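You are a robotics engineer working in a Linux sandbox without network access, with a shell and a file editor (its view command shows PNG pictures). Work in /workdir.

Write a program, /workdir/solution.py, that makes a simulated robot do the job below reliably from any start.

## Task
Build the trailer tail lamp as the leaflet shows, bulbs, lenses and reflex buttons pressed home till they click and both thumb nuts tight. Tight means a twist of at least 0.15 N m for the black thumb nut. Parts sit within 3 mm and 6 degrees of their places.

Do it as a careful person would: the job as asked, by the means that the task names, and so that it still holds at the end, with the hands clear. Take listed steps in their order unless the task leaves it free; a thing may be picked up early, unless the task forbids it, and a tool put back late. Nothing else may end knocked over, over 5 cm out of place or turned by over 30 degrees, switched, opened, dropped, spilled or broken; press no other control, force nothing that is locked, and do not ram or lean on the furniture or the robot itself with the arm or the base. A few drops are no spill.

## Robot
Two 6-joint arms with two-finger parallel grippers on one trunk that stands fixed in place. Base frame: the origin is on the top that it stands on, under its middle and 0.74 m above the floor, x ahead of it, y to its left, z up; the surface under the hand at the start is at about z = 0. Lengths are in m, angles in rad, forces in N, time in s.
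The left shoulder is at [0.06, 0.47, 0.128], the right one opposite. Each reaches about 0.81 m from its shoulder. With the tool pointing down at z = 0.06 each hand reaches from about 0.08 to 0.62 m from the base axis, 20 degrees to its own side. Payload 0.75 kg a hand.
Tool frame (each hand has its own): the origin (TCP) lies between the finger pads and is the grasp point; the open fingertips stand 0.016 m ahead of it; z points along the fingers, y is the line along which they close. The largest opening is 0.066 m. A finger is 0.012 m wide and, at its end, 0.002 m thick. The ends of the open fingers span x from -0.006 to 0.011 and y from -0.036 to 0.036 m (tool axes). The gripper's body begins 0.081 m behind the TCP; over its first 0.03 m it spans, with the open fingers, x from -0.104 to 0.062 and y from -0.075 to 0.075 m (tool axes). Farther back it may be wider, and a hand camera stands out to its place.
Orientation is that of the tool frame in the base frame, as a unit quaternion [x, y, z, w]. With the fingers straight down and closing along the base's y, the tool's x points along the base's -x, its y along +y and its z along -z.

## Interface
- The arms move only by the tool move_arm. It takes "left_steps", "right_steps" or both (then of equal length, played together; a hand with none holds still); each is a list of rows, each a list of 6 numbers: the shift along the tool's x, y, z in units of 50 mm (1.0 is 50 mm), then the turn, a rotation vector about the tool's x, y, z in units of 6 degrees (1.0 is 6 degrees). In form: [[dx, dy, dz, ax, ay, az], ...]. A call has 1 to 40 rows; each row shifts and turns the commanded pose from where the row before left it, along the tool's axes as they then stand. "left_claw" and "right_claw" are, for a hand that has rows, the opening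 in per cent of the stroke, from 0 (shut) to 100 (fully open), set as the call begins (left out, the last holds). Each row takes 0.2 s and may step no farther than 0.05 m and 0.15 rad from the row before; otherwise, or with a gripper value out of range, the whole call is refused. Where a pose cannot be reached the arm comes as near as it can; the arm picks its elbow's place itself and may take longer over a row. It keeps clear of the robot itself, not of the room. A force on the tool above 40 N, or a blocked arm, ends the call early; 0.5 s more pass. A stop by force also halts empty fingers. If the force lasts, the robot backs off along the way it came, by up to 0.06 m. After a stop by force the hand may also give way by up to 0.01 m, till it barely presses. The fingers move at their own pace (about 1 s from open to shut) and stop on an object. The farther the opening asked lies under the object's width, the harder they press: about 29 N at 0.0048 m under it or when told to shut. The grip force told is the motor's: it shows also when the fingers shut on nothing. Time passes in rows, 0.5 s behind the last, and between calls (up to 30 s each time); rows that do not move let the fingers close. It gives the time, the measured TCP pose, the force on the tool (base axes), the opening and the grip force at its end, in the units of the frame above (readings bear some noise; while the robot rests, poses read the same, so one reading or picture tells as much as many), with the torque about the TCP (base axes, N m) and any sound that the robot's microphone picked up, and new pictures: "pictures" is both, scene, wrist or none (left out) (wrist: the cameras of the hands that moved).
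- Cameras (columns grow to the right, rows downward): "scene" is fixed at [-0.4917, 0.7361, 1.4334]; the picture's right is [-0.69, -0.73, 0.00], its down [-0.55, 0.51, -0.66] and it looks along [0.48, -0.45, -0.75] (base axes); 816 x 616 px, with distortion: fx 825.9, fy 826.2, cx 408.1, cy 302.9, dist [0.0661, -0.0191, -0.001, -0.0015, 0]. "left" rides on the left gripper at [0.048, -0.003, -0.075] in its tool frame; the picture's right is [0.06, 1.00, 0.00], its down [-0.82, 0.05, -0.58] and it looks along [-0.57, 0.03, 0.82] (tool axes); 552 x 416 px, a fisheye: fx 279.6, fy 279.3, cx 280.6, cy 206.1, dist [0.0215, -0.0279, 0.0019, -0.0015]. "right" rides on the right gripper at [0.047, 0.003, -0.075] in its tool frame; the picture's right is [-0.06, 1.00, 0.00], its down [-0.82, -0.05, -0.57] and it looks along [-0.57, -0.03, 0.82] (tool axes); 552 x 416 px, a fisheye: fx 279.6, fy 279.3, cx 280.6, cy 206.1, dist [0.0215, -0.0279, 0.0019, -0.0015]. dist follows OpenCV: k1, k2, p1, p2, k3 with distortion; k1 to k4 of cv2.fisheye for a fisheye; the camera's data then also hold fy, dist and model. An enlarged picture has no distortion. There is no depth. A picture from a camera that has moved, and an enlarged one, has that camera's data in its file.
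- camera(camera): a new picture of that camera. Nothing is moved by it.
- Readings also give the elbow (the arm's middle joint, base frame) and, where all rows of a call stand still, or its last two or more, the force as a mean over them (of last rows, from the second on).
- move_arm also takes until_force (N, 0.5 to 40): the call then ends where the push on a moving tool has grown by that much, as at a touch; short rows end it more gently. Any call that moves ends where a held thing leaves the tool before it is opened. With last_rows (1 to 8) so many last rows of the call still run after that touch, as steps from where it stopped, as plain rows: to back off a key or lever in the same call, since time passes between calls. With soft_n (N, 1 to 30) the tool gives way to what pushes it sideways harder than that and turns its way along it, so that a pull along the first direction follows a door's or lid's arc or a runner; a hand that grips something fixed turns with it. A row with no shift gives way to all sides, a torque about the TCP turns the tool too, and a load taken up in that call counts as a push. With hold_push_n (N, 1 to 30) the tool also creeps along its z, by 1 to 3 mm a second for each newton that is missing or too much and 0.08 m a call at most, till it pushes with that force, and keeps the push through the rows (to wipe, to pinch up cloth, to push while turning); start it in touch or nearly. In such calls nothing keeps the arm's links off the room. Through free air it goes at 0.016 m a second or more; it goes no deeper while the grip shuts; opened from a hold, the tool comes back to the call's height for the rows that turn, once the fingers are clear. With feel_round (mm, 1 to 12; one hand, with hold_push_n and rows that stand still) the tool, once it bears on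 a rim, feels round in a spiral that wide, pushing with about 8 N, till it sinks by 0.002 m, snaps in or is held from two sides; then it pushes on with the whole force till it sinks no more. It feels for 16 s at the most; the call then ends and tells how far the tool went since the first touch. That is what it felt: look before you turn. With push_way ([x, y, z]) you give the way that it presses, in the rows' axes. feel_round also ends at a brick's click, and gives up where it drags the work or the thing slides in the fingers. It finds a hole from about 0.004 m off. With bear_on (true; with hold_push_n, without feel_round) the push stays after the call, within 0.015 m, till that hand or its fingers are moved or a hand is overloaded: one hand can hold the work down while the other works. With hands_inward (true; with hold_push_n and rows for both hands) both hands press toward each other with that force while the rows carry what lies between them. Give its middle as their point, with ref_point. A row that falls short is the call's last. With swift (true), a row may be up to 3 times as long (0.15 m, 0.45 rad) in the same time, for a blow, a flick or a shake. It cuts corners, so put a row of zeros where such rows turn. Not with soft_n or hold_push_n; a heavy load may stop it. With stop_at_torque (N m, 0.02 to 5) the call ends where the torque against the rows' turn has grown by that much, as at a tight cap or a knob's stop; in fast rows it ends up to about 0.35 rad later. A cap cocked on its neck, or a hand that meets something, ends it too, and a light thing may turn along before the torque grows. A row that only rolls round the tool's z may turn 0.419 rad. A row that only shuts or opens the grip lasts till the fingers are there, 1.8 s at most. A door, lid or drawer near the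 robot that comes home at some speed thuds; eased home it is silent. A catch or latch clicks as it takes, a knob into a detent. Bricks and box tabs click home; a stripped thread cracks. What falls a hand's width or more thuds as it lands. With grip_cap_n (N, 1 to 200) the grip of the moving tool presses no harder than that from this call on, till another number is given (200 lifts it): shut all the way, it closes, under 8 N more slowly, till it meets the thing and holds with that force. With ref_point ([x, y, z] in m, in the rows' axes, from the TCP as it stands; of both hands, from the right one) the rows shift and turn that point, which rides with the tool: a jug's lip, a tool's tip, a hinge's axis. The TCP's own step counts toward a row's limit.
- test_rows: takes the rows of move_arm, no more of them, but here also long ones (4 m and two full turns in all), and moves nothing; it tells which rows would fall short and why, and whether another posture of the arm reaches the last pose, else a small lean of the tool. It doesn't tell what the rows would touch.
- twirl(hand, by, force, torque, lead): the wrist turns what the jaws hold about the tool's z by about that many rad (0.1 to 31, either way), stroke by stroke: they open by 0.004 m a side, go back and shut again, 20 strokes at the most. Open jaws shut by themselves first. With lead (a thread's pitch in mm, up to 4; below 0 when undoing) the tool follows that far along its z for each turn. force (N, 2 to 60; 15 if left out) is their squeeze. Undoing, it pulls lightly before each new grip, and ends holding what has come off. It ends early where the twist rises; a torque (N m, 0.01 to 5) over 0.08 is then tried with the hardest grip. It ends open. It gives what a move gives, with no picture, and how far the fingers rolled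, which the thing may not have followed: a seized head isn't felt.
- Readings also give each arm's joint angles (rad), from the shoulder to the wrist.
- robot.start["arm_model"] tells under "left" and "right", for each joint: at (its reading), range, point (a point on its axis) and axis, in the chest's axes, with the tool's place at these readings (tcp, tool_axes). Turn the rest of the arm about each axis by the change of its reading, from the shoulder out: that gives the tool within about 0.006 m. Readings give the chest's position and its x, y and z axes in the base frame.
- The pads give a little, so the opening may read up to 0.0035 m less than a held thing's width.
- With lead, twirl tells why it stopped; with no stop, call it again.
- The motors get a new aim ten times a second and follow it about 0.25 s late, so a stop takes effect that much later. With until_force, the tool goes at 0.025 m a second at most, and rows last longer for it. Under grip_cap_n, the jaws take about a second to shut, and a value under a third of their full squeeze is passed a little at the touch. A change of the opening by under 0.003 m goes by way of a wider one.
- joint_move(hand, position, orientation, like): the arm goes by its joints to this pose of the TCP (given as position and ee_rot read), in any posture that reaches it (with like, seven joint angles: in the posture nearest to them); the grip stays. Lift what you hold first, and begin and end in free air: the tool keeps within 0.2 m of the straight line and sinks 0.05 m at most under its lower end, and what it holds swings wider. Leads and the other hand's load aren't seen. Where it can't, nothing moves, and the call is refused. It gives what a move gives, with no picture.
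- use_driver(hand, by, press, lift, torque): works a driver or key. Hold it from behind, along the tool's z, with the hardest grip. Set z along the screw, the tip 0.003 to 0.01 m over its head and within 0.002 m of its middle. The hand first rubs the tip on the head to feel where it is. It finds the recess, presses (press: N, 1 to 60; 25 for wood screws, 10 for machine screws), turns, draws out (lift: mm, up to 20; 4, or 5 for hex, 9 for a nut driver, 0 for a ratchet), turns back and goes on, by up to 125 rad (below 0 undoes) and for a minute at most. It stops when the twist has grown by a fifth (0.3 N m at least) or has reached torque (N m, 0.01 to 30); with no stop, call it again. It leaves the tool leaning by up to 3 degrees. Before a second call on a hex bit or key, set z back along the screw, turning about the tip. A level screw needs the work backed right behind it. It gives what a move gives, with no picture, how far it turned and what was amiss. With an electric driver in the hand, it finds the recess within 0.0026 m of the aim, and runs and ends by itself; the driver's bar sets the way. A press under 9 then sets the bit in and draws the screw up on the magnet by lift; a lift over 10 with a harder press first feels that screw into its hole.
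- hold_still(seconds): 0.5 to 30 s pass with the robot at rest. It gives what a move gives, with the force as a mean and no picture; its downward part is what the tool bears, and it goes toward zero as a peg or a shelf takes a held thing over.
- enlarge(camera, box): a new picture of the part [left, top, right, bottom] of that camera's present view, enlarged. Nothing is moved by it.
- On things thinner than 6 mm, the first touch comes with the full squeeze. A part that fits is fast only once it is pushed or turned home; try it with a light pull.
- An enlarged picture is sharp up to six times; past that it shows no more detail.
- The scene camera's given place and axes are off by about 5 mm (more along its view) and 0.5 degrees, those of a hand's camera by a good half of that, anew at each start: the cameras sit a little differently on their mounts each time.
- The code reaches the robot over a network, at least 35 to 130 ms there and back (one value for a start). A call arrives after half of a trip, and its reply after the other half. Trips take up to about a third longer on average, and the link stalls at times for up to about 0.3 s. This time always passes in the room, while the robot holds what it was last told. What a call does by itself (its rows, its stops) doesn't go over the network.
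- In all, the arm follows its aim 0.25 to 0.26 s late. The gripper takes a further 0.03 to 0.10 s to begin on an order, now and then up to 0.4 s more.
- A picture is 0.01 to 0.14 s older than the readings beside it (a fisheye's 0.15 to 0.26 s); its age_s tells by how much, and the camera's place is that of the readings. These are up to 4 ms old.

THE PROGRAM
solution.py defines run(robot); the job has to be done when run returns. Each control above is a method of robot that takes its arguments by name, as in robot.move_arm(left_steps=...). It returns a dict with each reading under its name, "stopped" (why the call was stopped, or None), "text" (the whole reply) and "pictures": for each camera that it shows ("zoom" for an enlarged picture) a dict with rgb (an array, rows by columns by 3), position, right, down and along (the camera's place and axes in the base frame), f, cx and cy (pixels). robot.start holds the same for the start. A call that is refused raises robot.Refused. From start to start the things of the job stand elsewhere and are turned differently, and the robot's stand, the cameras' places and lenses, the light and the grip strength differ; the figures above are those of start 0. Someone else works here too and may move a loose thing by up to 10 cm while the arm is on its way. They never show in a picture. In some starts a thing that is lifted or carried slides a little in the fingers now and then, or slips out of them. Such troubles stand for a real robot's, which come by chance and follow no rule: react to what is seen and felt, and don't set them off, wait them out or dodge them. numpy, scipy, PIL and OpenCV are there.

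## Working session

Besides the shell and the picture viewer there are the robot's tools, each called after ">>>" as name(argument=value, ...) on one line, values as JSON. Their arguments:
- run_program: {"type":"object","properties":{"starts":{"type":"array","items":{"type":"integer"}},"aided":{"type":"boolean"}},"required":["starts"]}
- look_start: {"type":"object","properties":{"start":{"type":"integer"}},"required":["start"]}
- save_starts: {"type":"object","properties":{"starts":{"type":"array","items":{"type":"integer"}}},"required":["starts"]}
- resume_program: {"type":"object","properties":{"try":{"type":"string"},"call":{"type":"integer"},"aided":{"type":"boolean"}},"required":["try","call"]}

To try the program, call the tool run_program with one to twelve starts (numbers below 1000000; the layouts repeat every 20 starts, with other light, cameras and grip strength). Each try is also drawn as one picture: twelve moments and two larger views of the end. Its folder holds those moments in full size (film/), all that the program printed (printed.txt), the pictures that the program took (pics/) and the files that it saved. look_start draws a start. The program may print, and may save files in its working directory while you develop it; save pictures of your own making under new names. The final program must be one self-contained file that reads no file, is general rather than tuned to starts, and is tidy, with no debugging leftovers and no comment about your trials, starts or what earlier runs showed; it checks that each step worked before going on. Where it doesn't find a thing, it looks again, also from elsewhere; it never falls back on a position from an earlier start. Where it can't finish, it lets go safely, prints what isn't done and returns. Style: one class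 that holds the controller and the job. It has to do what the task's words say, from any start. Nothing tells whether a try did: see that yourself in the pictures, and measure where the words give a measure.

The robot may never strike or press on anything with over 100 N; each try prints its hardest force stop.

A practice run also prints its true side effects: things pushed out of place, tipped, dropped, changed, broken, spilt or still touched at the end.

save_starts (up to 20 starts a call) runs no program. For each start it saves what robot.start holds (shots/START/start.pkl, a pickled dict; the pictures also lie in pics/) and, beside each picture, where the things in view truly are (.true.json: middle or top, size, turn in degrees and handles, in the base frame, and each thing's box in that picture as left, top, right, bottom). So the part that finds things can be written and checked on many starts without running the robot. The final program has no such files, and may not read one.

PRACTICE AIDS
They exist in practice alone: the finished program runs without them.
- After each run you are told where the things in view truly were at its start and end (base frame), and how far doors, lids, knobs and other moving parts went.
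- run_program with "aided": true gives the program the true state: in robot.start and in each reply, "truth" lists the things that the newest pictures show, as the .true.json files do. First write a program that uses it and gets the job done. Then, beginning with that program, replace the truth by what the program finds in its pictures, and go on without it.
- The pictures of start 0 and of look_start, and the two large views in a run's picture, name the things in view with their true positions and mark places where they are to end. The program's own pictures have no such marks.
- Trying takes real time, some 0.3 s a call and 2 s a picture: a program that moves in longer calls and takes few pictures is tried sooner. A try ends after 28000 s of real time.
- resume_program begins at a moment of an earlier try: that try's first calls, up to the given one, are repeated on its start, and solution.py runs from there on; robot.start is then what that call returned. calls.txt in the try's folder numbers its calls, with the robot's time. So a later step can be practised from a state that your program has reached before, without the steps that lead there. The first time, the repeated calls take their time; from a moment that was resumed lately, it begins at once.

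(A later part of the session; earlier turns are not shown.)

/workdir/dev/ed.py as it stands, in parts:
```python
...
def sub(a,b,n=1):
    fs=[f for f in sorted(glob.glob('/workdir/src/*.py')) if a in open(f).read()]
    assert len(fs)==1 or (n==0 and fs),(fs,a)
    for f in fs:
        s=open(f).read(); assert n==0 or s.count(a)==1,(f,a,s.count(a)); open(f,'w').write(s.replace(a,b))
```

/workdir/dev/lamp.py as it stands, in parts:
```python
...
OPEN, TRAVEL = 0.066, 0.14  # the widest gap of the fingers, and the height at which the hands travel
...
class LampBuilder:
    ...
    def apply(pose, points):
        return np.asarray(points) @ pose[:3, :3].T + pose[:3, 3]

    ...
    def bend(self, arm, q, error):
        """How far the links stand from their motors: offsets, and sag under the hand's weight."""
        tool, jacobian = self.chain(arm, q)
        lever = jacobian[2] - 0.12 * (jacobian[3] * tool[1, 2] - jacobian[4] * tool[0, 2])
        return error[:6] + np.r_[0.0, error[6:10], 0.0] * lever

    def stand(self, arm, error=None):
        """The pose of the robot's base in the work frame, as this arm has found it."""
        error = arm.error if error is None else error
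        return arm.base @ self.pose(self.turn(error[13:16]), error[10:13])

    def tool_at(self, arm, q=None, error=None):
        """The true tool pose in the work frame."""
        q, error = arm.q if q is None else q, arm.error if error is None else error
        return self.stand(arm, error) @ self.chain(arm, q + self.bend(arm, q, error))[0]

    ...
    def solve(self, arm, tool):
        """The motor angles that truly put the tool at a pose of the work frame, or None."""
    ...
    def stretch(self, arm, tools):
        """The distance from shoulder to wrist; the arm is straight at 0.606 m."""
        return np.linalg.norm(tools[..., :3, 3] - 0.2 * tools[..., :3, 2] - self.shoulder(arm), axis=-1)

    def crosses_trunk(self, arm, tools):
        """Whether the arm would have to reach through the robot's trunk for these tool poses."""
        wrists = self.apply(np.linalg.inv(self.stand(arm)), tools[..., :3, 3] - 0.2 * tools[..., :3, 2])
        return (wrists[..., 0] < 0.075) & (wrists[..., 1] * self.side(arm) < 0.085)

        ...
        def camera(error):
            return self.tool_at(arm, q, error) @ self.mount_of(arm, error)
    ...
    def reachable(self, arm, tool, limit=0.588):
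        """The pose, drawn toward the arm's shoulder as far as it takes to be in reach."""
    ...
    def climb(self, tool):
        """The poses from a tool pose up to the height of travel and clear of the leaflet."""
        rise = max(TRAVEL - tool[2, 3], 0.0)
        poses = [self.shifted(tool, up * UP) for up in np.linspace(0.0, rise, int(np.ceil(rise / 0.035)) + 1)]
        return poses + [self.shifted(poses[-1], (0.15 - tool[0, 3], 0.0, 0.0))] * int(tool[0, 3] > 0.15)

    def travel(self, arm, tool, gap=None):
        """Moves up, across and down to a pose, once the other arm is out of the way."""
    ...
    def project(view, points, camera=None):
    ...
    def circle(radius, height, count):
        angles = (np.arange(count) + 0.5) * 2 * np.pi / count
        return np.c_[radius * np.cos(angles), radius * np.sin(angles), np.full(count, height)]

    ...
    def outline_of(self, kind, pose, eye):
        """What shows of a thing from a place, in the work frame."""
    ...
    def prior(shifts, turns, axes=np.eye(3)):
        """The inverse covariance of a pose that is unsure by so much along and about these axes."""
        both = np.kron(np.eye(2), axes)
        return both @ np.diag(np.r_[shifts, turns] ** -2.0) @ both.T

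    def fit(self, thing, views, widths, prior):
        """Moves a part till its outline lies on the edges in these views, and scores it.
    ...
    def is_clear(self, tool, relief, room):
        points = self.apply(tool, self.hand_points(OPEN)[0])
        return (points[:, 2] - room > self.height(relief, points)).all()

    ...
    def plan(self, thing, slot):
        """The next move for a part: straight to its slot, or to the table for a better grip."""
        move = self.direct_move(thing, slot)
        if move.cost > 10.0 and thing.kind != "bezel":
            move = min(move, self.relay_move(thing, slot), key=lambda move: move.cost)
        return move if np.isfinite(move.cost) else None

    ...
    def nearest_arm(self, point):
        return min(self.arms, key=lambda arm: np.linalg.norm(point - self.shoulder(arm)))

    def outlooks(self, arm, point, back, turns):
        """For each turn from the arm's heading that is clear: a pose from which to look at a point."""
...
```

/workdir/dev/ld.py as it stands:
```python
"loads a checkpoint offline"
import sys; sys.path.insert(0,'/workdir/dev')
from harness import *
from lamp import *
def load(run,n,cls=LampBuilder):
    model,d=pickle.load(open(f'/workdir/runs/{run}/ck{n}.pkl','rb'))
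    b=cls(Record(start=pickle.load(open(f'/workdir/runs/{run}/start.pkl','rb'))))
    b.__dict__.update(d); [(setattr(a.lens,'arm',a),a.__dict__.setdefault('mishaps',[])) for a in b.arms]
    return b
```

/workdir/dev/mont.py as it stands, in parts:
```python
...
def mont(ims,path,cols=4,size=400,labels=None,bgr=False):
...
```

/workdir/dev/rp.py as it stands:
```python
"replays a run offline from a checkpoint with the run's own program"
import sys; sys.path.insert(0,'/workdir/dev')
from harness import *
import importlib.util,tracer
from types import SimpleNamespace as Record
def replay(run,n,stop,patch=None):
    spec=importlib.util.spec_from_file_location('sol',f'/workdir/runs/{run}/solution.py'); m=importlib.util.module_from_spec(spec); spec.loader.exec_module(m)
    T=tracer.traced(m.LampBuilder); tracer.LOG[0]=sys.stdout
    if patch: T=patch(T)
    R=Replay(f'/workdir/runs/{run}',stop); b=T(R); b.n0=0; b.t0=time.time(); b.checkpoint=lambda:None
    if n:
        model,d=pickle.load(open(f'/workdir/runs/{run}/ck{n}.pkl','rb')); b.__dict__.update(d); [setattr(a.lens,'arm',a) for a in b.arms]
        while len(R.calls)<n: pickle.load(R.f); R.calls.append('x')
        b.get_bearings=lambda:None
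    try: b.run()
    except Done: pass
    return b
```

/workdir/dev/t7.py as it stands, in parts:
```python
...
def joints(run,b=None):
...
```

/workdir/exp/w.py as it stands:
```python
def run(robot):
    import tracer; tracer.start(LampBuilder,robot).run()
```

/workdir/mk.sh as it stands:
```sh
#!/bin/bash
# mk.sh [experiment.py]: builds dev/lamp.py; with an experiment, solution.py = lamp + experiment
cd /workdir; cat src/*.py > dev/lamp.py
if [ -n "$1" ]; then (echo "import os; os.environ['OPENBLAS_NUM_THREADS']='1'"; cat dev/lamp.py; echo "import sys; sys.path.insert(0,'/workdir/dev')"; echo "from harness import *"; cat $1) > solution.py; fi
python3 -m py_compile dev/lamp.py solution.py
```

```bash
cd /workdir/runs; for s in 1005 1007 1017 1014 1019; do echo "=== $s"; grep -E "bezel|== advance \('bezel" -A0 037_start$s/trace.txt | cut -c1-200 | grep -v "^[0-9]* stock 24" ; done; echo; awk '/advance \(.bezel/,/advance \(.nut/' 037_start1014/trace.txt | cut -c1-250
```

```text
=== 1005
--
781 == advance ('bezel', 'middle') t=1050 real 1497
789   plan bezel/None middle right 0.5 lean 5 roll 14 str 0.493 -> SEAT lean 5 roll 29 str 0.549
--
804   DROPPED bezel/None [23.2 -27.9 148.3]
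804   TROUBLE RuntimeError('the bezel has slipped out of the fingers')
804 == advance ('bezel', 'middle') t=1092 real 1544
824 stock 6 views; bezel/None [-61.5 -9.7 20.2] t15 0.64 ; missing [] TRUTH lam[-62.0 -10.0 21.0] t16
832   plan bezel/None middle left 11.3 lean 19 roll -14 str 0.529 -> SEAT lean 10 roll 148 str 0.506
--
861   seat bezel/None True 0.60 [0.7 -0.3 0.9] t1 | 0.57 [0.6 -0.1 2.5] t3 | 0.46 [0.7 0.2 4.9] t5
=== 1007
--
779 == advance ('bezel', 'middle') t=1058 real 1438
787   plan bezel/None middle right 0.5 lean 1 roll 29 str 0.451 -> SEAT lean 0 roll 43 str 0.540
--
800   DROPPED bezel/None [21.3 -27.7 145.9]
800   TROUBLE RuntimeError('the bezel has slipped out of the fingers')
800 == advance ('bezel', 'middle') t=1085 real 1470
820 stock 6 views; bezel/None [-69.4 -27.7 23.0] t5 0.65 ; missing [] TRUTH lam[-70.0 -27.0 24.0] t175
826   plan bezel/None middle right 8.1 lean 5 roll 53 str 0.477 -> SEAT lean 0 roll -137 str 0.539
--
855   seat bezel/None True 0.51 [-0.1 -0.9 0.8] t1 | 0.51 [-0.0 -0.8 1.5] t1 | 0.47 [0.1 -1.0 3.0] t3
=== 1017
--
559 == advance ('bezel', 'middle') t=722 real 1045
567   plan bezel/None middle right 0.2 lean 0 roll 15 str 0.463 -> SEAT lean 0 roll 31 str 0.525
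--
596   seat bezel/None True 0.58 [0.8 0.6 1.0] t1 | 0.59 [0.7 0.6 2.1] t3 | 0.41 [0.3 0.8 6.3] t7
=== 1014
--
534 == advance ('bezel', 'middle') t=747 real 989
542   plan bezel/None middle right 1.7 lean 10 roll 28 str 0.467 -> SEAT lean 10 roll 42 str 0.554
--
555   DROPPED bezel/None [23.7 -29.6 150.0]
555   TROUBLE RuntimeError('the bezel has slipped out of the fingers')
555 == advance ('bezel', 'middle') t=777 real 1022
575 stock 6 views; bezel/None [-58.8 -19.9 21.5] t21 0.70 ; missing [] TRUTH lam[-59.0 -20.0 22.0] t159
581   plan bezel/None middle right 13.9 lean 21 roll 23 str 0.494 -> SEAT lean 5 roll -139 str 0.566
--
661   TROUBLE RuntimeError('the bezel does not go in')
--
662   TROUBLE RuntimeError('the bezel has slipped out of the fingers')
662 == advance ('bezel', 'middle') t=901 real 1215
682 stock 6 views; bezel/None [-85.0 25.3 25.7] t7 0.73 ; missing [] TRUTH lam[-85.0 25.0 27.0] t173
688   plan bezel/None middle right 9.3 lean 20 roll -23 str 0.477 -> SEAT lean 15 roll 43 str 0.541
--
717   seat bezel/None True 0.31 [0.3 -1.0 0.4] t1 | 0.36 [0.0 -1.3 2.1] t4 | 0.33 [0.1 -1.3 4.3] t7
=== 1019
--
656 == advance ('bezel', 'middle') t=932 real 1288
664   plan bezel/None middle right 0.6 lean 5 roll 23 str 0.466 -> SEAT lean 5 roll 38 str 0.543
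--
677   DROPPED bezel/None [-12.4 -18.0 147.8]
677   TROUBLE RuntimeError('the bezel has slipped out of the fingers')
677 == advance ('bezel', 'middle') t=960 real 1319
697 stock 6 views; bezel/None [-86.4 -3.6 14.4] t8 0.70 ; missing [] TRUTH lam[-87.0 -3.0 15.0] t8
703   plan bezel/None middle right 8.6 lean 9 roll 22 str 0.497 -> SEAT lean 5 roll -142 str 0.541
--
732   seat bezel/None True 0.64 [0.3 1.0 0.3] t1 | 0.67 [0.3 0.9 0.9] t0 | 0.66 [0.3 0.8 2.9] t3

534 == advance ('bezel', 'middle') t=747 real 989
542   plan bezel/None middle right 1.7 lean 10 roll 28 str 0.467 -> SEAT lean 10 roll 42 str 0.554
545   lower 47:(-0.7 -0.4 46.0 F3) 37:(0.6 -0.4 36.7 F4)
547   last look [0.1 -0.2 -0.5] 0.72
550   lower 22:(0.0 -0.3 20.8 F3) 9:(0.0 -0.5 9.6 F4) 0:(0.4 -0.4 -0.6 F3)
552   picked, opening 0.0585
555   DROPPED bezel/None [23.7 -29.6 150.0]
555   TROUBLE RuntimeError('the bezel has slipped out of the fingers')
555 == advance ('bezel', 'middle') t=777 real 1022
575 stock 6 views; bezel/None [-58.8 -19.9 21.5] t21 0.70 ; missing [] TRUTH lam[-59.0 -20.0 22.0] t159
581   plan bezel/None middle right 13.9 lean 21 roll 23 str 0.494 -> SEAT lean 5 roll -139 str 0.566
584   lower 44:(-16.6 -0.5 43.4 F2) 35:(-13.6 0.9 35.1 F3)
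586   last look [0.1 0.0 -0.3] 0.64
589   lower 21:(-7.9 0.2 20.0 F3) 8:(-4.7 -0.0 7.8 F3) 0:(-0.2 0.5 0.4 F2)
591   picked, opening 0.0585
594   lamp [0.1 0.0 0.2] yaw -0.05 0.78 from [-0.9 -10.2] calls 3
595   grip [3.1 0.0 13.6] moved [0.0 0.0 0.0] [0.0 0.0 0.0] 0.42 0.41 0.41 0.38
600   lower 52:(-0.3 -0.4 47.3 F0) 43:(0.4 -0.4 42.7 F2) 34:(0.4 0.1 38.9 F7) 28:(0.8 0.1 38.6 F18)
604   lamp [-0.0 -0.2 0.2] yaw 0.01 0.76 from [-0.5 -9.4] calls 3
605   grip [3.1 0.0 13.6] moved [0.0 0.0 0.0] [0.0 0.0 0.0] 0.42 0.42 0.42 0.37
610   lower 52:(-0.9 -0.6 49.9 F2) 43:(-0.6 -0.9 41.0 F-0) 34:(0.6 -0.5 38.6 F12) 28:(0.9 0.0 38.4 F18)
614   lamp [0.2 0.1 0.1] yaw -0.02 0.77 from [-0.7 -8.2] calls 3
615   grip [3.1 0.0 13.6] moved [0.0 0.0 0.0] [0.0 0.0 0.0] 0.43 0.43 0.42 0.40
620   lower 52:(-0.1 -0.9 48.5 F-3) 43:(-0.8 -0.0 43.2 F1) 34:(-0.6 -0.2 38.8 F14) 28:(-0.5 -0.2 38.7 F14)
624   lamp [0.1 0.0 0.1] yaw -0.01 0.72 from [0.2 -8.2] calls 3
625   grip [3.1 0.0 13.6] moved [0.0 0.0 0.0] [0.0 0.0 0.0] 0.42 0.42 0.43 0.38
630   lower 52:(0.3 -0.7 51.0 F1) 43:(0.1 -0.3 44.5 F3) 34:(-0.4 -0.0 38.9 F16) 28:(-0.5 0.1 38.3 F18)
634   lamp [0.3 -0.1 0.2] yaw 0.01 0.76 from [0.1 -8.8] calls 3
635   grip [3.1 0.0 13.6] moved [0.0 0.0 0.0] [0.0 0.0 0.0] 0.41 0.42 0.42 0.28
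640   lower 52:(0.3 0.2 51.7 F-1) 43:(-0.1 -0.3 43.5 F2) 34:(0.5 0.2 38.3 F14) 28:(0.5 0.5 38.0 F18)
644   lamp [0.1 0.1 -0.1] yaw 0.02 0.71 from [-0.5 -9.2] calls 3
645   grip [3.1 0.0 13.6] moved [0.0 0.0 0.0] [0.0 0.0 0.0] 0.42 0.41 0.42 0.30
650   lower 52:(-0.6 -0.3 52.1 F-4) 43:(-0.3 -0.2 40.4 F2) 34:(-0.3 -0.2 38.5 F13) 28:(-0.2 0.2 38.2 F14)
654   lamp [0.2 0.2 0.1] yaw 0.03 0.74 from [-0.8 -9.2] calls 3
655   grip [3.1 0.0 13.6] moved [0.0 0.0 0.0] [0.0 0.0 0.0] 0.42 0.41 0.43 0.27
660   lower 52:(-0.3 -0.2 50.7 F0) 43:(-0.1 0.4 42.2 F1) 34:(0.5 -0.2 38.0 F9) 28:(1.0 0.3 37.7 F17)
661   TROUBLE RuntimeError('the bezel does not go in')
662   STOPPED stopped in row 22 (right hand): the held thing left the tool; the commanded pose is now the measured one
662   TROUBLE RuntimeError('the bezel has slipped out of the fingers')
662 == advance ('bezel', 'middle') t=901 real 1215
682 stock 6 views; bezel/None [-85.0 25.3 25.7] t7 0.73 ; missing [] TRUTH lam[-85.0 25.0 27.0] t173
688   plan bezel/None middle right 9.3 lean 20 roll -23 str 0.477 -> SEAT lean 15 roll 43 str 0.541
691   lower 47:(-3.0 2.4 46.7 F3) 37:(-3.2 1.9 36.5 F3)
693   last look [-0.1 0.1 -0.7] 0.75
696   lower 22:(-1.9 0.6 21.6 F4) 9:(-0.6 0.3 8.7 F3) 0:(-0.7 -0.4 -0.3 F3)
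698   picked, opening 0.0585
701   lamp [0.3 0.3 0.4] yaw -0.03 0.86 from [23.0 7.6] calls 3
702   grip [1.0 0.0 6.7] moved [0.6 -0.1 2.3] [-0.8 -0.0 -2.2] 0.78 0.78 0.78 0.78
712   lower 52:(0.4 -0.8 52.3 F1) 43:(-0.9 0.2 41.1 F3) 34:(-0.3 0.0 33.2 F2) 28:(-0.2 -0.3 28.3 F2) 22:(-0.0 -0.8 20.3 F0) 16:(0.1 -0.6 17.4 F2) 10:(0.0 -0.7 9.3 F3) 4:(0.5 -0.8 2.8 F3) -2:(0.2 -0.9 1.4 F14)
717   seat bezel/None True 0.31 [0.3 -1.0 0.4] t1 | 0.36 [0.0 -1.3 2.1] t4 | 0.33 [0.1 -1.3 4.3] t7
717 == advance ('nut', 'left') t=970 real 1306
```

```bash
cd /workdir/dev; cat > u1.py <<'E'
from ld import *
np.set_printoptions(precision=3,suppress=True,linewidth=160)
b=load('037_start1004',406)
arm=b.arms[1]; T=b.tool_at(arm); print(T, arm.synced, arm.q, b.solve(arm,T), b.crosses_trunk(arm,T), b.apply(np.linalg.inv(b.stand(arm)),T[:3,3]-0.2*T[:3,2]))
for p in b.climb(T): print(p[:3,3], b.solve(arm,b.reachable(arm,p)))
t=[t for t in b.things if t.kind=='bulb' and not t.slot][0]
m=b.plan(t,('bulb','white')); print(m and (m.cost,m.arm.name,m.pick,m.slot))
import glob
for run,kind,col in (('037_start1018','lens','white'),('037_start1009','lens','orange')):
    ns=sorted(int(f.split('ck')[-1][:-4]) for f in glob.glob(f'../runs/{run}/ck*.pkl'))
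    print(run,ns[-8:])
E
python3 u1.py; grep -l "slipped" ../runs/0[23]*/trace.txt | grep -v 037_; grep -c "advance" ../runs/03[0-6]*/trace.txt
```

```text
[[-0.729 -0.684 -0.    -0.292]
 [-0.684  0.729 -0.01  -0.049]
 [ 0.007 -0.007 -1.     0.138]
 [ 0.     0.     0.     1.   ]] True [1.55  0.131 1.712 0.016 1.353 0.937] None True [ 0.068 -0.083  0.338]
[-0.292 -0.049  0.138] None
[-0.292 -0.049  0.14 ] None
(np.float64(14.891720461848276), 'right', array([[-0.819,  0.04 , -0.573, -0.232],
       [ 0.002,  0.998,  0.067, -0.01 ],
       [ 0.574,  0.054, -0.817,  0.018],
       [ 0.   ,  0.   ,  0.   ,  1.   ]]), None)
037_start1018 [353, 372, 502, 537, 545, 563, 581, 599]
037_start1009 [691, 737, 765, 800, 808, 829, 850, 871]
../runs/036_start62/trace.txt
../runs/030_start3/trace.txt:19
../runs/030_start5/trace.txt:25
../runs/031_start5/trace.txt:0
../runs/032_start41/trace.txt:26
../runs/032_start42/trace.txt:18
../runs/032_start45/trace.txt:25
../runs/032_start47/trace.txt:24
../runs/032_start49/trace.txt:21
../runs/032_start51/trace.txt:25
../runs/032_start52/trace.txt:24
../runs/032_start54/trace.txt:23
../runs/034_start45/trace.txt:3
../runs/035_start45/trace.txt:0
../runs/036_start61/trace.txt:21
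../runs/036_start62/trace.txt:33
../runs/036_start63/trace.txt:18
../runs/036_start64/trace.txt:22
../runs/036_start66/trace.txt:19
../runs/036_start68/trace.txt:21
../runs/036_start70/trace.txt:20
../runs/036_start72/trace.txt:20
../runs/036_start73/trace.txt:19
../runs/036_start75/trace.txt:20
../runs/036_start76/trace.txt:18
```

```bash
cd /workdir/dev; cat z.py; cat n4.py; python3 n4.py ../runs/037_start1014 586 600 bezel right | cut -c1-250; python3 z.py ../runs/037_start1014 584 606
```

```text
import sys; sys.path.insert(0,'/workdir/dev')
from harness import *; from mont import mont
R=Replay(sys.argv[1]); ims=[]; lab=[]; a=int(sys.argv[2]) if len(sys.argv)>2 else 0; z=int(sys.argv[3]) if len(sys.argv)>3 else 9999
try:
  while 1:
    n,k,r=R.next()
    if isinstance(r,str) or not a<=len(R.calls)<=z: continue
    for p in r['pictures'].values(): ims.append(p['rgb']); lab.append(len(R.calls))
    if 'click' in r['text'] or 'sound' in r['text']: print(len(R.calls),[l for l in r['text'].split('\n') if 'click' in l or 'sound' in l], [k for k in r if 'left' not in k and 'right' not in k])
except Done: pass
mont(ims[:30],'/workdir/pics/m.png',5 if len(ims)<=15 else 6,330 if len(ims)<=15 else 280,lab)
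from harness import *
R=Replay(sys.argv[1]); a,z=int(sys.argv[2]),int(sys.argv[3]); names=sys.argv[4].split(','); hand=sys.argv[5]
try:
  while 1:
    n,k,r=R.next(); i=len(R.calls)
    if isinstance(r,str) or i<a or hand+'_position' not in r: continue
    if i>z: break
    L=r.get('truth') or []; L=L['things'] if isinstance(L,dict) else L
    s=' '.join('%s%s y%.0f t%d'%(t['name'].split()[-1][:3],[round(1000*c) for c in t['centre']],t['yaw'],t['tilt']) for t in L if any(x in t['name'] for x in names))
    q=r.get(hand+'_joint angles',[0]*7)
    print(i,n[:4],len(k.get(hand+'_steps',[])),'c%s'%(k.get(hand+'_claw') and round(k.get(hand+'_claw'))),'q6 %.2f'%q[6],np.array(r[hand+'_position'])*1000,'F',np.array(r[hand+'_wrist_force']),'T',r[hand+'_torque'][2],'o%.1f g%.0f'%(r[hand+'_opening']*1000,r[hand+'_grasp_force']),s,r.get('heard') or '',r.get('stopped') or '')
except Done: pass
587 move 2 cNone q6 -0.23 [325.9 -45.5  57.4] F [-0.4  2.   2.7] T -0.11 o65.9 g0 bez[341, -55, 22] y-91 t159  
588 move 2 cNone q6 -0.22 [329.  -45.7  45.2] F [-0.2  1.5  3. ] T -0.11 o65.9 g0 bez[341, -55, 22] y-91 t159  
589 move 2 cNone q6 -0.22 [333.5 -45.1  37.8] F [-4.3 -7.   1.8] T -0.11 o65.9 g0 bez[341, -55, 22] y-91 t159  
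590 move 6 c0.0 q6 -0.22 [334.  -44.6  37.5] F [-3.8 -7.4  2. ] T -0.02 o58.5 g34 bez[340, -54, 22] y-91 t160  
591 move 4 cNone q6 -0.23 [317.9 -44.4  79.6] F [ 0.4 -0.3 -5.8] T 0.07 o58.5 g33 bez[324, -54, 64] y-91 t160  
592 move 31 cNone q6 2.42 [421.7 -44.8 146.9] F [-10.1  -9.8  -3.5] T -0.04 o58.5 g33 bez[423, -42, 133] y86 t179  
593 hold 0 cNone q6 2.42 [421.9 -44.7 147. ] F [-8.3 -9.2 -3.5] T -0.01 o58.5 g33 bez[423, -42, 133] y86 t179  
596 move 3 cNone q6 2.43 [422.1 -37.1 103.9] F [-2.9 -3.6  0.1] T -0.04 o58.5 g33 bez[423, -35, 90] y86 t180  
597 move 1 cNone q6 2.43 [422.4 -36.5  99.2] F [ 8.2 11.3  0.1] T 0.01 o58.5 g33 bez[423, -34, 86] y86 t180  
598 move 1 cNone q6 2.43 [423.1 -36.6  94.6] F [10.6 14.9  1.6] T 0.01 o58.5 g33 bez[424, -34, 81] y85 t180  
599 move 2 cNone q6 2.43 [423.1 -36.1  90.8] F [4.8 3.8 7.4] T 0.05 o58.5 g32 bez[424, -34, 77] y85 t180  
600 move 2 cNone q6 2.42 [423.5 -36.   90.5] F [ 2.4  1.6 17.9] T 0.16 o58.5 g33 bez[425, -34, 77] y86 t180  
```

View /workdir/pics/m.png

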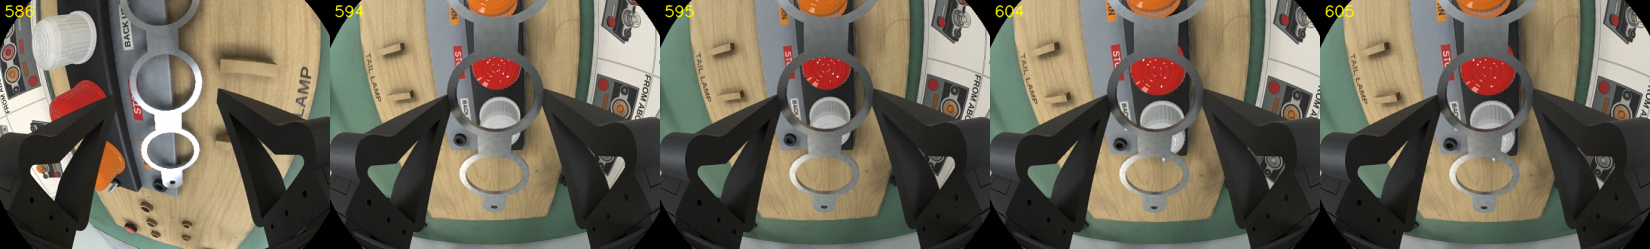

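```bash
cd /workdir; grep -n "self.solve(" src/*.py; cat dev/ed.py; PYTHONPATH=dev python3 - <<'E'
from ed import sub
sub('''        if self.stretch(arm, tool) > 0.597 or self.crosses_trunk(arm, tool):
            return None
''','''        if self.stretch(arm, tool) > 0.597:
            return None
''')
sub('''        if q is None:
            return None
        q = q - self.bend(arm, q, arm.error)
        inside = (q > arm.limits[:, 0] + 0.06).all() and (q < arm.limits[:, 1] - 0.06).all()
        return q if inside else None
''','''        if q is None:
            return None
        q = q - self.bend(arm, q, arm.error)
        return q if (arm.limits[:, 0] < q).all() and (q < arm.limits[:, 1]).all() else None

    def can_reach(self, arm, tool):
        """Whether the arm gets to a pose with room to spare in its joints."""
        q = None if self.crosses_trunk(arm, tool) else self.solve(arm, tool)
        return q is not None and np.abs(q[:, None] - arm.limits).min() > 0.06
''')
sub('''all(self.solve(arm, tool) is not None for tool in (picks[row], puts[rows][row])):''','''self.can_reach(arm, picks[row]) and self.can_reach(arm, puts[rows][row]):''')
sub('''            if self.solve(arm, tool) is not None:
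                self.travel(arm, tool, OPEN)''','''            if self.can_reach(arm, tool):
                self.travel(arm, tool, OPEN)''')
sub('''self.is_clear(tool, relief, 0.02) and self.solve(arm, tool) is not None:''','''self.is_clear(tool, relief, 0.02) and self.can_reach(arm, tool):''')
sub('''            if not self.is_clear(vantage, relief, 0.015) or self.solve(arm, vantage) is None:''','''            if not (self.is_clear(vantage, relief, 0.015) and self.can_reach(arm, vantage)):''')
E
./mk.sh exp/w.py; cd dev; cat > u1.py <<'E'
from ld import *
np.set_printoptions(precision=3,suppress=True,linewidth=160)
for run,n,kind,col in (('037_start1018',599,'lens','white'),('037_start1009',871,'lens','orange')):
    b=load(run,n)
    print(run,[(t.kind,t.colour) for t in b.things if not t.slot], b.whereabouts)
    t=Record(kind=kind,colour=col,slot=None,score=.7)
    p=b.whereabouts[kind,col]
    import glob
    n0={'037_start1018':537,'037_start1009':800}[run]; b=load(run,n0)
    t=[t for t in b.things if t.kind==kind and t.colour==col][0]
    m=b.plan(t,(kind,col)); print(m and (m.cost,m.arm.name,m.pick,m.slot))
    arm=b.nearest_arm(p)
    for back in (0.12,0.06,0.03,0,-0.03): print(back,list(b.outlooks(arm,p,back,np.arange(-2.1,2.2,0.7))))
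print(arm.limits)
E
python3 u1.py
```

```text
src/30_motion.py:104:            q = self.solve(arm, self.reachable(arm, tool))
src/30_motion.py:112:        goal = self.solve(arm, self.reachable(arm, tool, 0.595))
src/65_plan.py:75:                if costs[row] < best.cost and all(self.solve(arm, tool) is not None for tool in (picks[row], puts[rows][row])):
src/70_job.py:30:            if self.solve(arm, tool) is not None:
src/70_job.py:84:            if self.is_clear(tool, relief, 0.02) and self.solve(arm, tool) is not None:
src/70_job.py:157:            if not self.is_clear(vantage, relief, 0.015) or self.solve(arm, vantage) is None:
src/80_act.py:130:            if tool[:3, 2] @ move.put[:3, 2] < 0.95 or self.solve(arm, tool) is None:
src/80_act.py:171:        if self.solve(arm, tool) is None or self.lower(arm, tool, (0.035, 0.02, 0.008, 0.0)) > 0.004:
src/80_act.py:180:        start = rest = self.resting_aim(arm, self.solve(arm, tool))
import glob
def sub(a,b,n=1):
    fs=[f for f in sorted(glob.glob('/workdir/src/*.py')) if a in open(f).read()]
    assert len(fs)==1 or (n==0 and fs),(fs,a)
    for f in fs:
        s=open(f).read(); assert n==0 or s.count(a)==1,(f,a,s.count(a)); open(f,'w').write(s.replace(a,b))
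037_start1018 [('bezel', None), ('button', 'red'), ('nut', 'black'), ('button', 'red'), ('nut', 'black')] {('lens', 'white'): array([-0.211, -0.448,  0.026])}
(np.float64(24.810674370150117), 'right', array([[-0.264,  0.942, -0.207, -0.209],
       [ 0.94 ,  0.3  ,  0.164, -0.45 ],
       [ 0.217, -0.151, -0.964,  0.037],
       [ 0.   ,  0.   ,  0.   ,  1.   ]]), None)
0.12 [np.float64(-2.1), np.float64(-1.4000000000000001), np.float64(1.4), np.float64(2.099999999999999)]
0.06 [np.float64(-2.1), np.float64(-1.4000000000000001), np.float64(1.4), np.float64(2.099999999999999)]
0.03 [np.float64(-2.1), np.float64(-1.4000000000000001), np.float64(-4.440892098500626e-16), np.float64(1.4), np.float64(2.099999999999999)]
0 [np.float64(-2.1), np.float64(-1.4000000000000001), np.float64(-0.7000000000000002), np.float64(-4.440892098500626e-16), np.float64(0.6999999999999997), np.float64(1.4), np.float64(2.099999999999999)]
-0.03 [np.float64(-1.4000000000000001), np.float64(-0.7000000000000002), np.float64(-4.440892098500626e-16), np.float64(0.6999999999999997), np.float64(1.4), np.float64(2.099999999999999)]
037_start1009 [('bezel', None), ('button', 'red'), ('button', 'red'), ('nut', 'black'), ('nut', 'black')] {('lens', 'orange'): array([ 0.154, -0.127,  0.032])}
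None
0.12 [np.float64(-2.1), np.float64(-1.4000000000000001), np.float64(-0.7000000000000002), np.float64(-4.440892098500626e-16), np.float64(0.6999999999999997), np.float64(2.099999999999999)]
0.06 [np.float64(-2.1), np.float64(-1.4000000000000001), np.float64(-0.7000000000000002), np.float64(-4.440892098500626e-16), np.float64(0.6999999999999997), np.float64(1.4), np.float64(2.099999999999999)]
0.03 [np.float64(-2.1), np.float64(-1.4000000000000001), np.float64(-0.7000000000000002), np.float64(-4.440892098500626e-16), np.float64(0.6999999999999997), np.float64(1.4), np.float64(2.099999999999999)]
0 [np.float64(-2.1), np.float64(-1.4000000000000001), np.float64(-0.7000000000000002), np.float64(-4.440892098500626e-16), np.float64(0.6999999999999997), np.float64(1.4), np.float64(2.099999999999999)]
-0.03 [np.float64(-2.1), np.float64(-1.4000000000000001), np.float64(-0.7000000000000002), np.float64(-4.440892098500626e-16), np.float64(0.6999999999999997), np.float64(1.4), np.float64(2.099999999999999)]
[[-3.054  3.054]
 [-1.815  1.222]
 [ 0.035  3.107]
 [-3.054  3.054]
 [-1.833  2.199]
 [-3.054  3.054]]
```

```bash
cd /workdir/runs; sed -n 126,150p 037_start1018/trace.txt | cut -c1-200; sed -n 178,200p 037_start1009/trace.txt | cut -c1-200; cd ../dev;  python3 z.py ../runs/037_start1018 537 563; cp ../pics/m.png ../pics/m1.png; python3 z.py ../runs/037_start1009 800 829
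```

```text
524   grip [1.9 0.0 11.9] moved [0.0 0.2 2.2] [-0.1 1.9 0.0] 0.77 0.80 0.77 0.58
532   HEARD snap
532   lower 46:(-0.8 -0.8 39.8 F3) 32:(-1.1 -0.8 29.6 F2) 23:(-0.8 -0.6 22.2 F2) 14:(-0.3 -0.8 14.2 F2) 8:(-0.3 -0.6 8.1 F4) 3:(-0.2 -0.7 1.9 F4) -2:(0.0 0.0 -0.6 F5)
537   seat lens/orange True 0.85 [-0.2 -0.3 1.4] t1 | 0.84 [-0.2 -0.3 1.5] t1 | 0.31 [0.6 1.0 10.7] t2
537 == advance ('lens', 'white') t=747 real 1028
545   inspect right [-211.2 -448.0 27.2] -> lens/white [-211.4 -448.4 26.9] t95 0.52 REJECTED
545   TROUBLE RuntimeError('the lens is no longer where it was')
545 == advance ('lens', 'white') t=764 real 1044
557 stock 4 views; lens/white [-211.5 -447.9 26.4] t95 0.76 ; missing [] TRUTH amb[24.0 72.0 55.0] t0 red[24.0 0.0 55.0] t0 fro[-211.0 -448.0 25.0] t95
563   inspect right [-211.5 -447.9 26.4] -> lens/white [-211.6 -448.0 27.0] t96 0.55 REJECTED
563   TROUBLE RuntimeError('the lens is no longer where it was')
563 == advance ('lens', 'white') t=797 real 1080
575 stock 4 views; lens/white [-211.5 -447.9 26.7] t95 0.77 ; missing [] TRUTH amb[24.0 72.0 55.0] t0 red[24.0 0.0 55.0] t0 fro[-211.0 -448.0 25.0] t95
581   inspect right [-211.5 -447.9 26.7] -> lens/white [-211.6 -447.9 26.8] t96 0.54 REJECTED
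581   TROUBLE RuntimeError('the lens is no longer where it was')
581 == advance ('lens', 'white') t=830 real 1117
593 stock 4 views; lens/white [-211.5 -448.1 26.3] t94 0.67 ; missing [] TRUTH amb[24.0 72.0 55.0] t0 red[24.0 0.0 55.0] t0 fro[-211.0 -448.0 25.0] t95
599   inspect right [-211.5 -448.1 26.3] -> lens/white [-211.6 -448.2 26.9] t96 0.52 REJECTED
599   TROUBLE RuntimeError('the lens is no longer where it was')
599 == advance ('lens', 'white') t=862 real 1148
611 stock 4 views; lens/white [-211.5 -447.9 26.7] t95 0.77 ; missing [] TRUTH amb[24.0 72.0 55.0] t0 red[24.0 0.0 55.0] t0 fro[-211.0 -448.0 25.0] t95
617   inspect right [-211.5 -447.9 26.7] -> lens/white [-211.5 -448.2 26.8] t96 0.56 REJECTED
617   TROUBLE RuntimeError('the lens is no longer where it was')
617 GIVEN UP
617 GIVEN UP
658   TROUBLE RuntimeError('the lens has slipped out of the fingers')
658 == advance ('lens', 'orange') t=929 real 1306
678 stock 6 views; lens/orange [153.8 -126.3 30.8] t95 0.58 ; missing [] TRUTH amb[154.0 -127.0 30.0] t97 red[151.0 -63.0 28.0] t153 fro[24.0 -72.0 55.0] t0
684   inspect right [152.6 -63.1 27.7] -> lens/red [151.1 -63.0 30.2] t151 0.59 
684   plan lens/red red left 24.0 lean 43 roll 49 str 0.559 -> spot [60.0 166.5 35.6] t90 lean 20 roll -46 str 0.495
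689   lower 46:(0.1 6.8 45.5 F3) 37:(1.0 5.9 35.7 F1)
691   TROUBLE RuntimeError('the lens is no longer where it was')
691 == advance ('lens', 'orange') t=978 real 1365
711 stock 6 views; lens/red [151.8 -63.3 29.3] t150 0.56 ; missing [] TRUTH amb[154.0 -127.0 30.0] t97 red[151.0 -63.0 28.0] t153 fro[24.0 -72.0 55.0] t0
717   inspect right [151.8 -63.3 29.3] -> lens/red [151.0 -63.0 30.2] t150 0.62 
717   plan lens/red red right 24.0 lean 47 roll -68 str 0.565 -> spot [-12.0 -166.5 35.6] t90 lean 15 roll 38 str 0.461
720   lower 46:(1.1 8.0 44.9 F3) 37:(0.3 6.3 34.9 F0)
722   last look [0.7 0.0 -0.9] 0.58
725   lower 22:(-0.0 3.5 21.3 F2) 9:(-0.3 3.0 7.8 F3) 0:(-0.8 0.7 -0.3 F0)
727   picked, opening 0.0469
730   grip [1.3 0.0 10.9] moved [0.2 -0.1 -0.1] [-0.2 -3.6 0.7] 0.62 0.36 0.59 0.47
734   lower 40:(-0.8 0.8 41.5 F3) 20:(0.0 0.8 20.1 F3) 7:(-0.3 -0.0 6.8 F3) -2:(-0.2 0.3 1.4 F10)
737 == advance ('lens', 'orange') t=1049 real 1458
745   inspect right [-12.2 -187.6 36.9] -> lens/red [-8.4 -189.7 35.1] t99 0.60 
745   plan lens/red red right 17.5 lean 54 roll 66 str 0.305 -> spot [12.0 -236.0 9.0] t0 lean 45 roll -36 str 0.504
748   lower 47:(-1.0 -0.5 47.4 F4) 37:(-0.3 -0.8 38.1 F4)
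750   last look [-0.9 -0.8 0.0] 0.65
753   lower 22:(0.1 -0.3 22.6 F3) 9:(0.4 0.6 10.0 F3) 0:(0.5 -0.5 1.5 F3)
```

View /workdir/pics/m1.png

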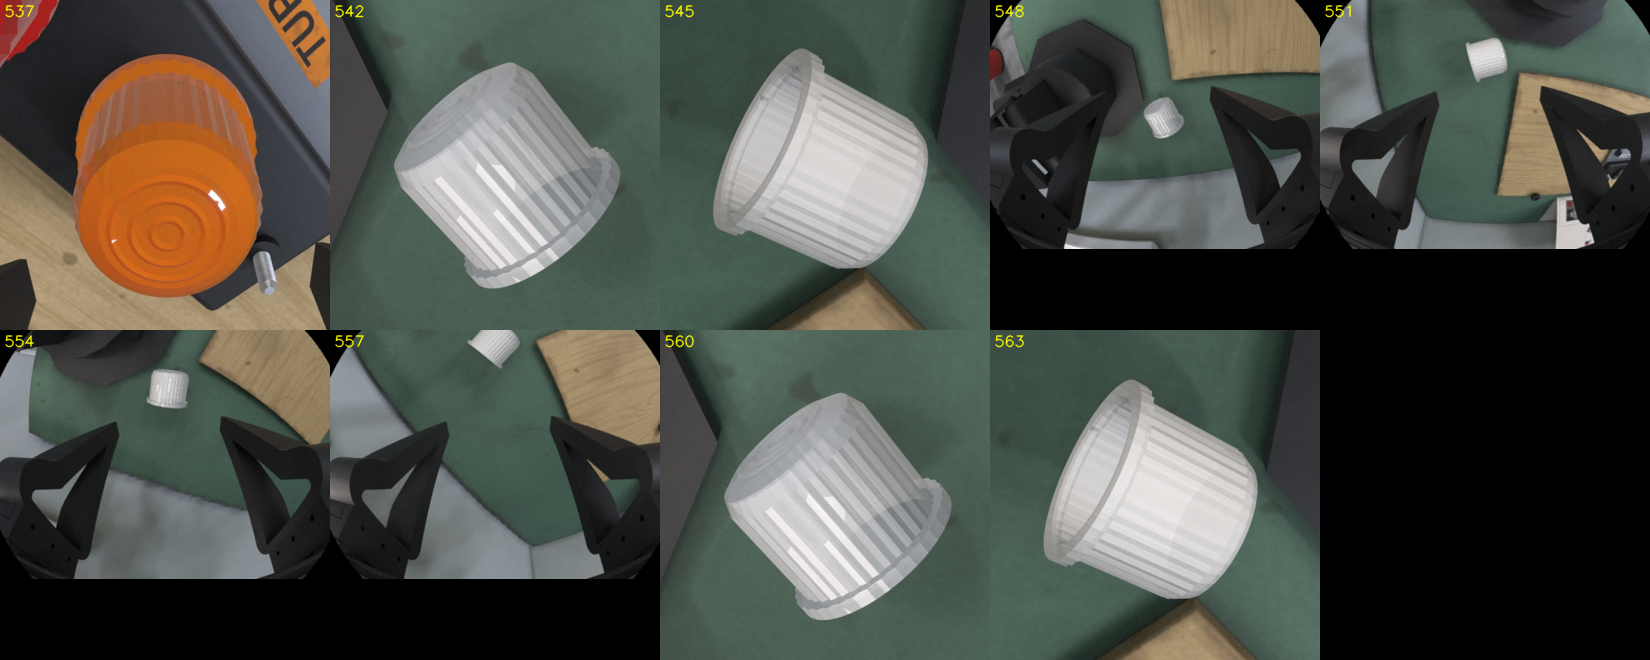

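View /workdir/pics/m.png

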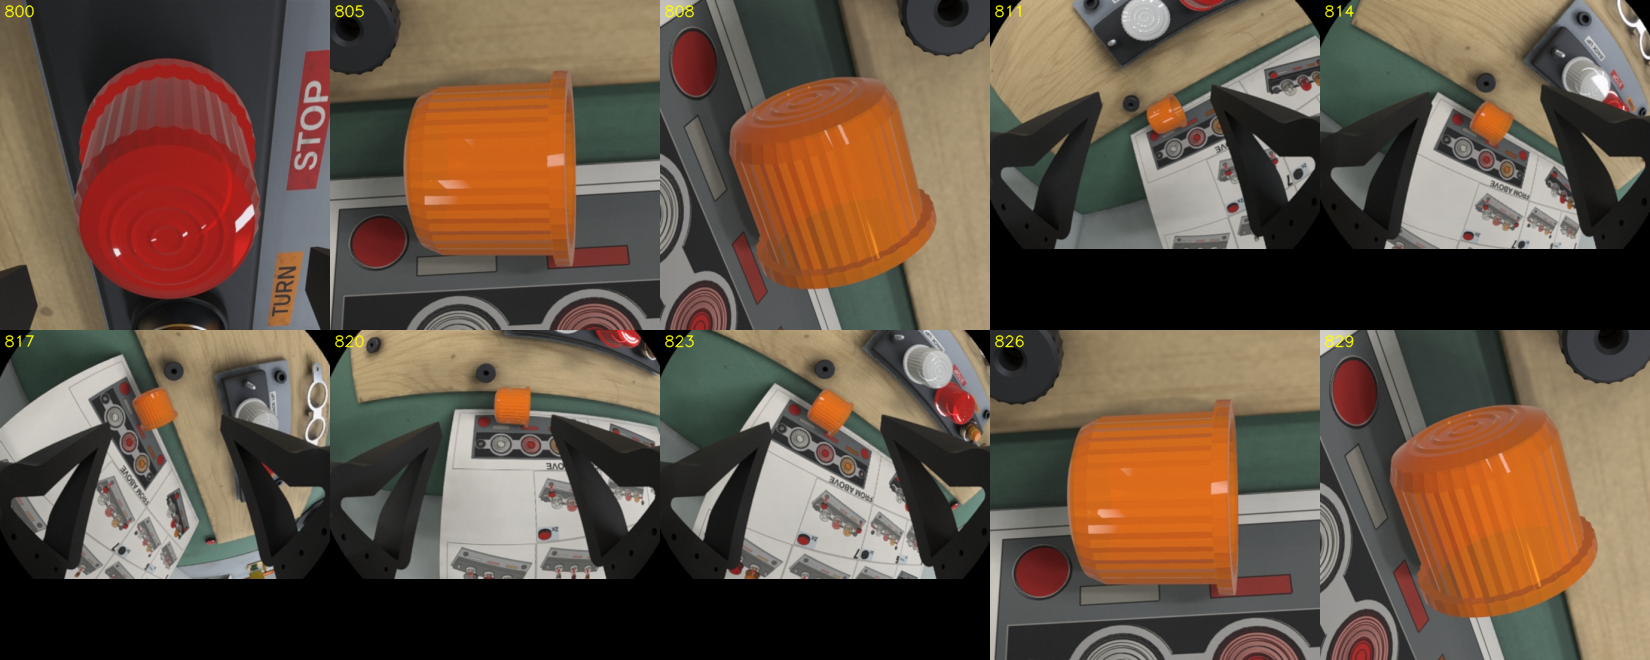

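```bash
cd /workdir/dev; cat mont.py; cat > u2.py <<'E'
from rp import *
import cv2
S=[]
def patch(T):
    class P(T):
        def identify(s,p,views,sorts,spread,count):
            r=super().identify(p,views,sorts,spread,count)
            if count==8 and r.kind=='lens': S.append((r,views))
            return r
    return P
for run,n,stop in (('037_start1018',537,546),('037_start1009',800,809),('037_start1009',737,746),('037_start1018',502,511),('037_start1018',353,362)):
    b=replay(run,n,stop,patch)
for r,views in S:
    for v in views: v.arm=None
pickle.dump(S,open('/tmp/lens.pkl','wb'))
E
python3 u2.py | grep inspect; cat > u3.py <<'E'
from ld import *
from mont import mont
S=pickle.load(open('/tmp/lens.pkl','rb')); b=load('037_start1018',537); ims=[]
for r,views in S[:3]:
    for v in views:
        b.fit(r,[v],(0.001,0.0007),b.prior([0.002]*3,[0.02]*3)); print(r.edges,r.paint)
        im=v.rgb.copy(); k=2; im=cv2.resize(im,None,fx=k,fy=k)
        o=b.outline_of('lens',r.pose,v.camera[:3,3])
        for p in b.project(v,o.points): cv2.circle(im,tuple(np.round(p*k+0.5).astype(int)),3,(0,0,255),-1)
        ims.append(im)
mont(ims,'/workdir/pics/m.png',3,640)
E
python3 u3.py
```

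```text
import cv2, numpy as np
def mont(ims,path,cols=4,size=400,labels=None,bgr=False):
    t=[]
    for i,im in enumerate(ims):
        im=np.ascontiguousarray(im if bgr else im[:,:,::-1]); s=size/im.shape[1]
        im=cv2.resize(im,None,fx=s,fy=s,interpolation=cv2.INTER_AREA if s<1 else cv2.INTER_CUBIC)
        if labels: cv2.putText(im,str(labels[i]),(4,16),0,0.5,(0,255,255),1,cv2.LINE_AA)
        t.append(im)
    H=max(i.shape[0] for i in t)
    t=[np.pad(i,((0,H-i.shape[0]),(0,size-i.shape[1]),(0,0))) for i in t]
    while len(t)%cols: t.append(np.zeros_like(t[0]))
    cv2.imwrite(path,np.vstack([np.hstack(t[i:i+cols]) for i in range(0,len(t),cols)]))
545   inspect right [-211.2 -448.0 27.2] -> lens/white [-211.4 -448.4 26.9] t95 0.52 REJECTED
808   inspect right [153.8 -126.3 30.8] -> lens/orange [153.7 -125.3 30.6] t96 0.47 REJECTED
745   inspect right [-12.2 -187.6 36.9] -> lens/red [-8.4 -189.7 35.1] t99 0.60 
510   inspect right [-65.1 -437.1 21.9] -> lens/orange [-65.8 -436.6 23.9] t0 0.88 
359   inspect right [-71.7 -247.8 29.0] -> lens/white [-72.6 -248.1 32.3] t0 0.78 
0.6364679673293935 1.0
0.5058230242573535 1.0
0.43816681583305056 0.9689256
0.5854385478251027 0.98567635
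0.5500288082525221 0.9991683
0.702284602736848 0.94416034
```

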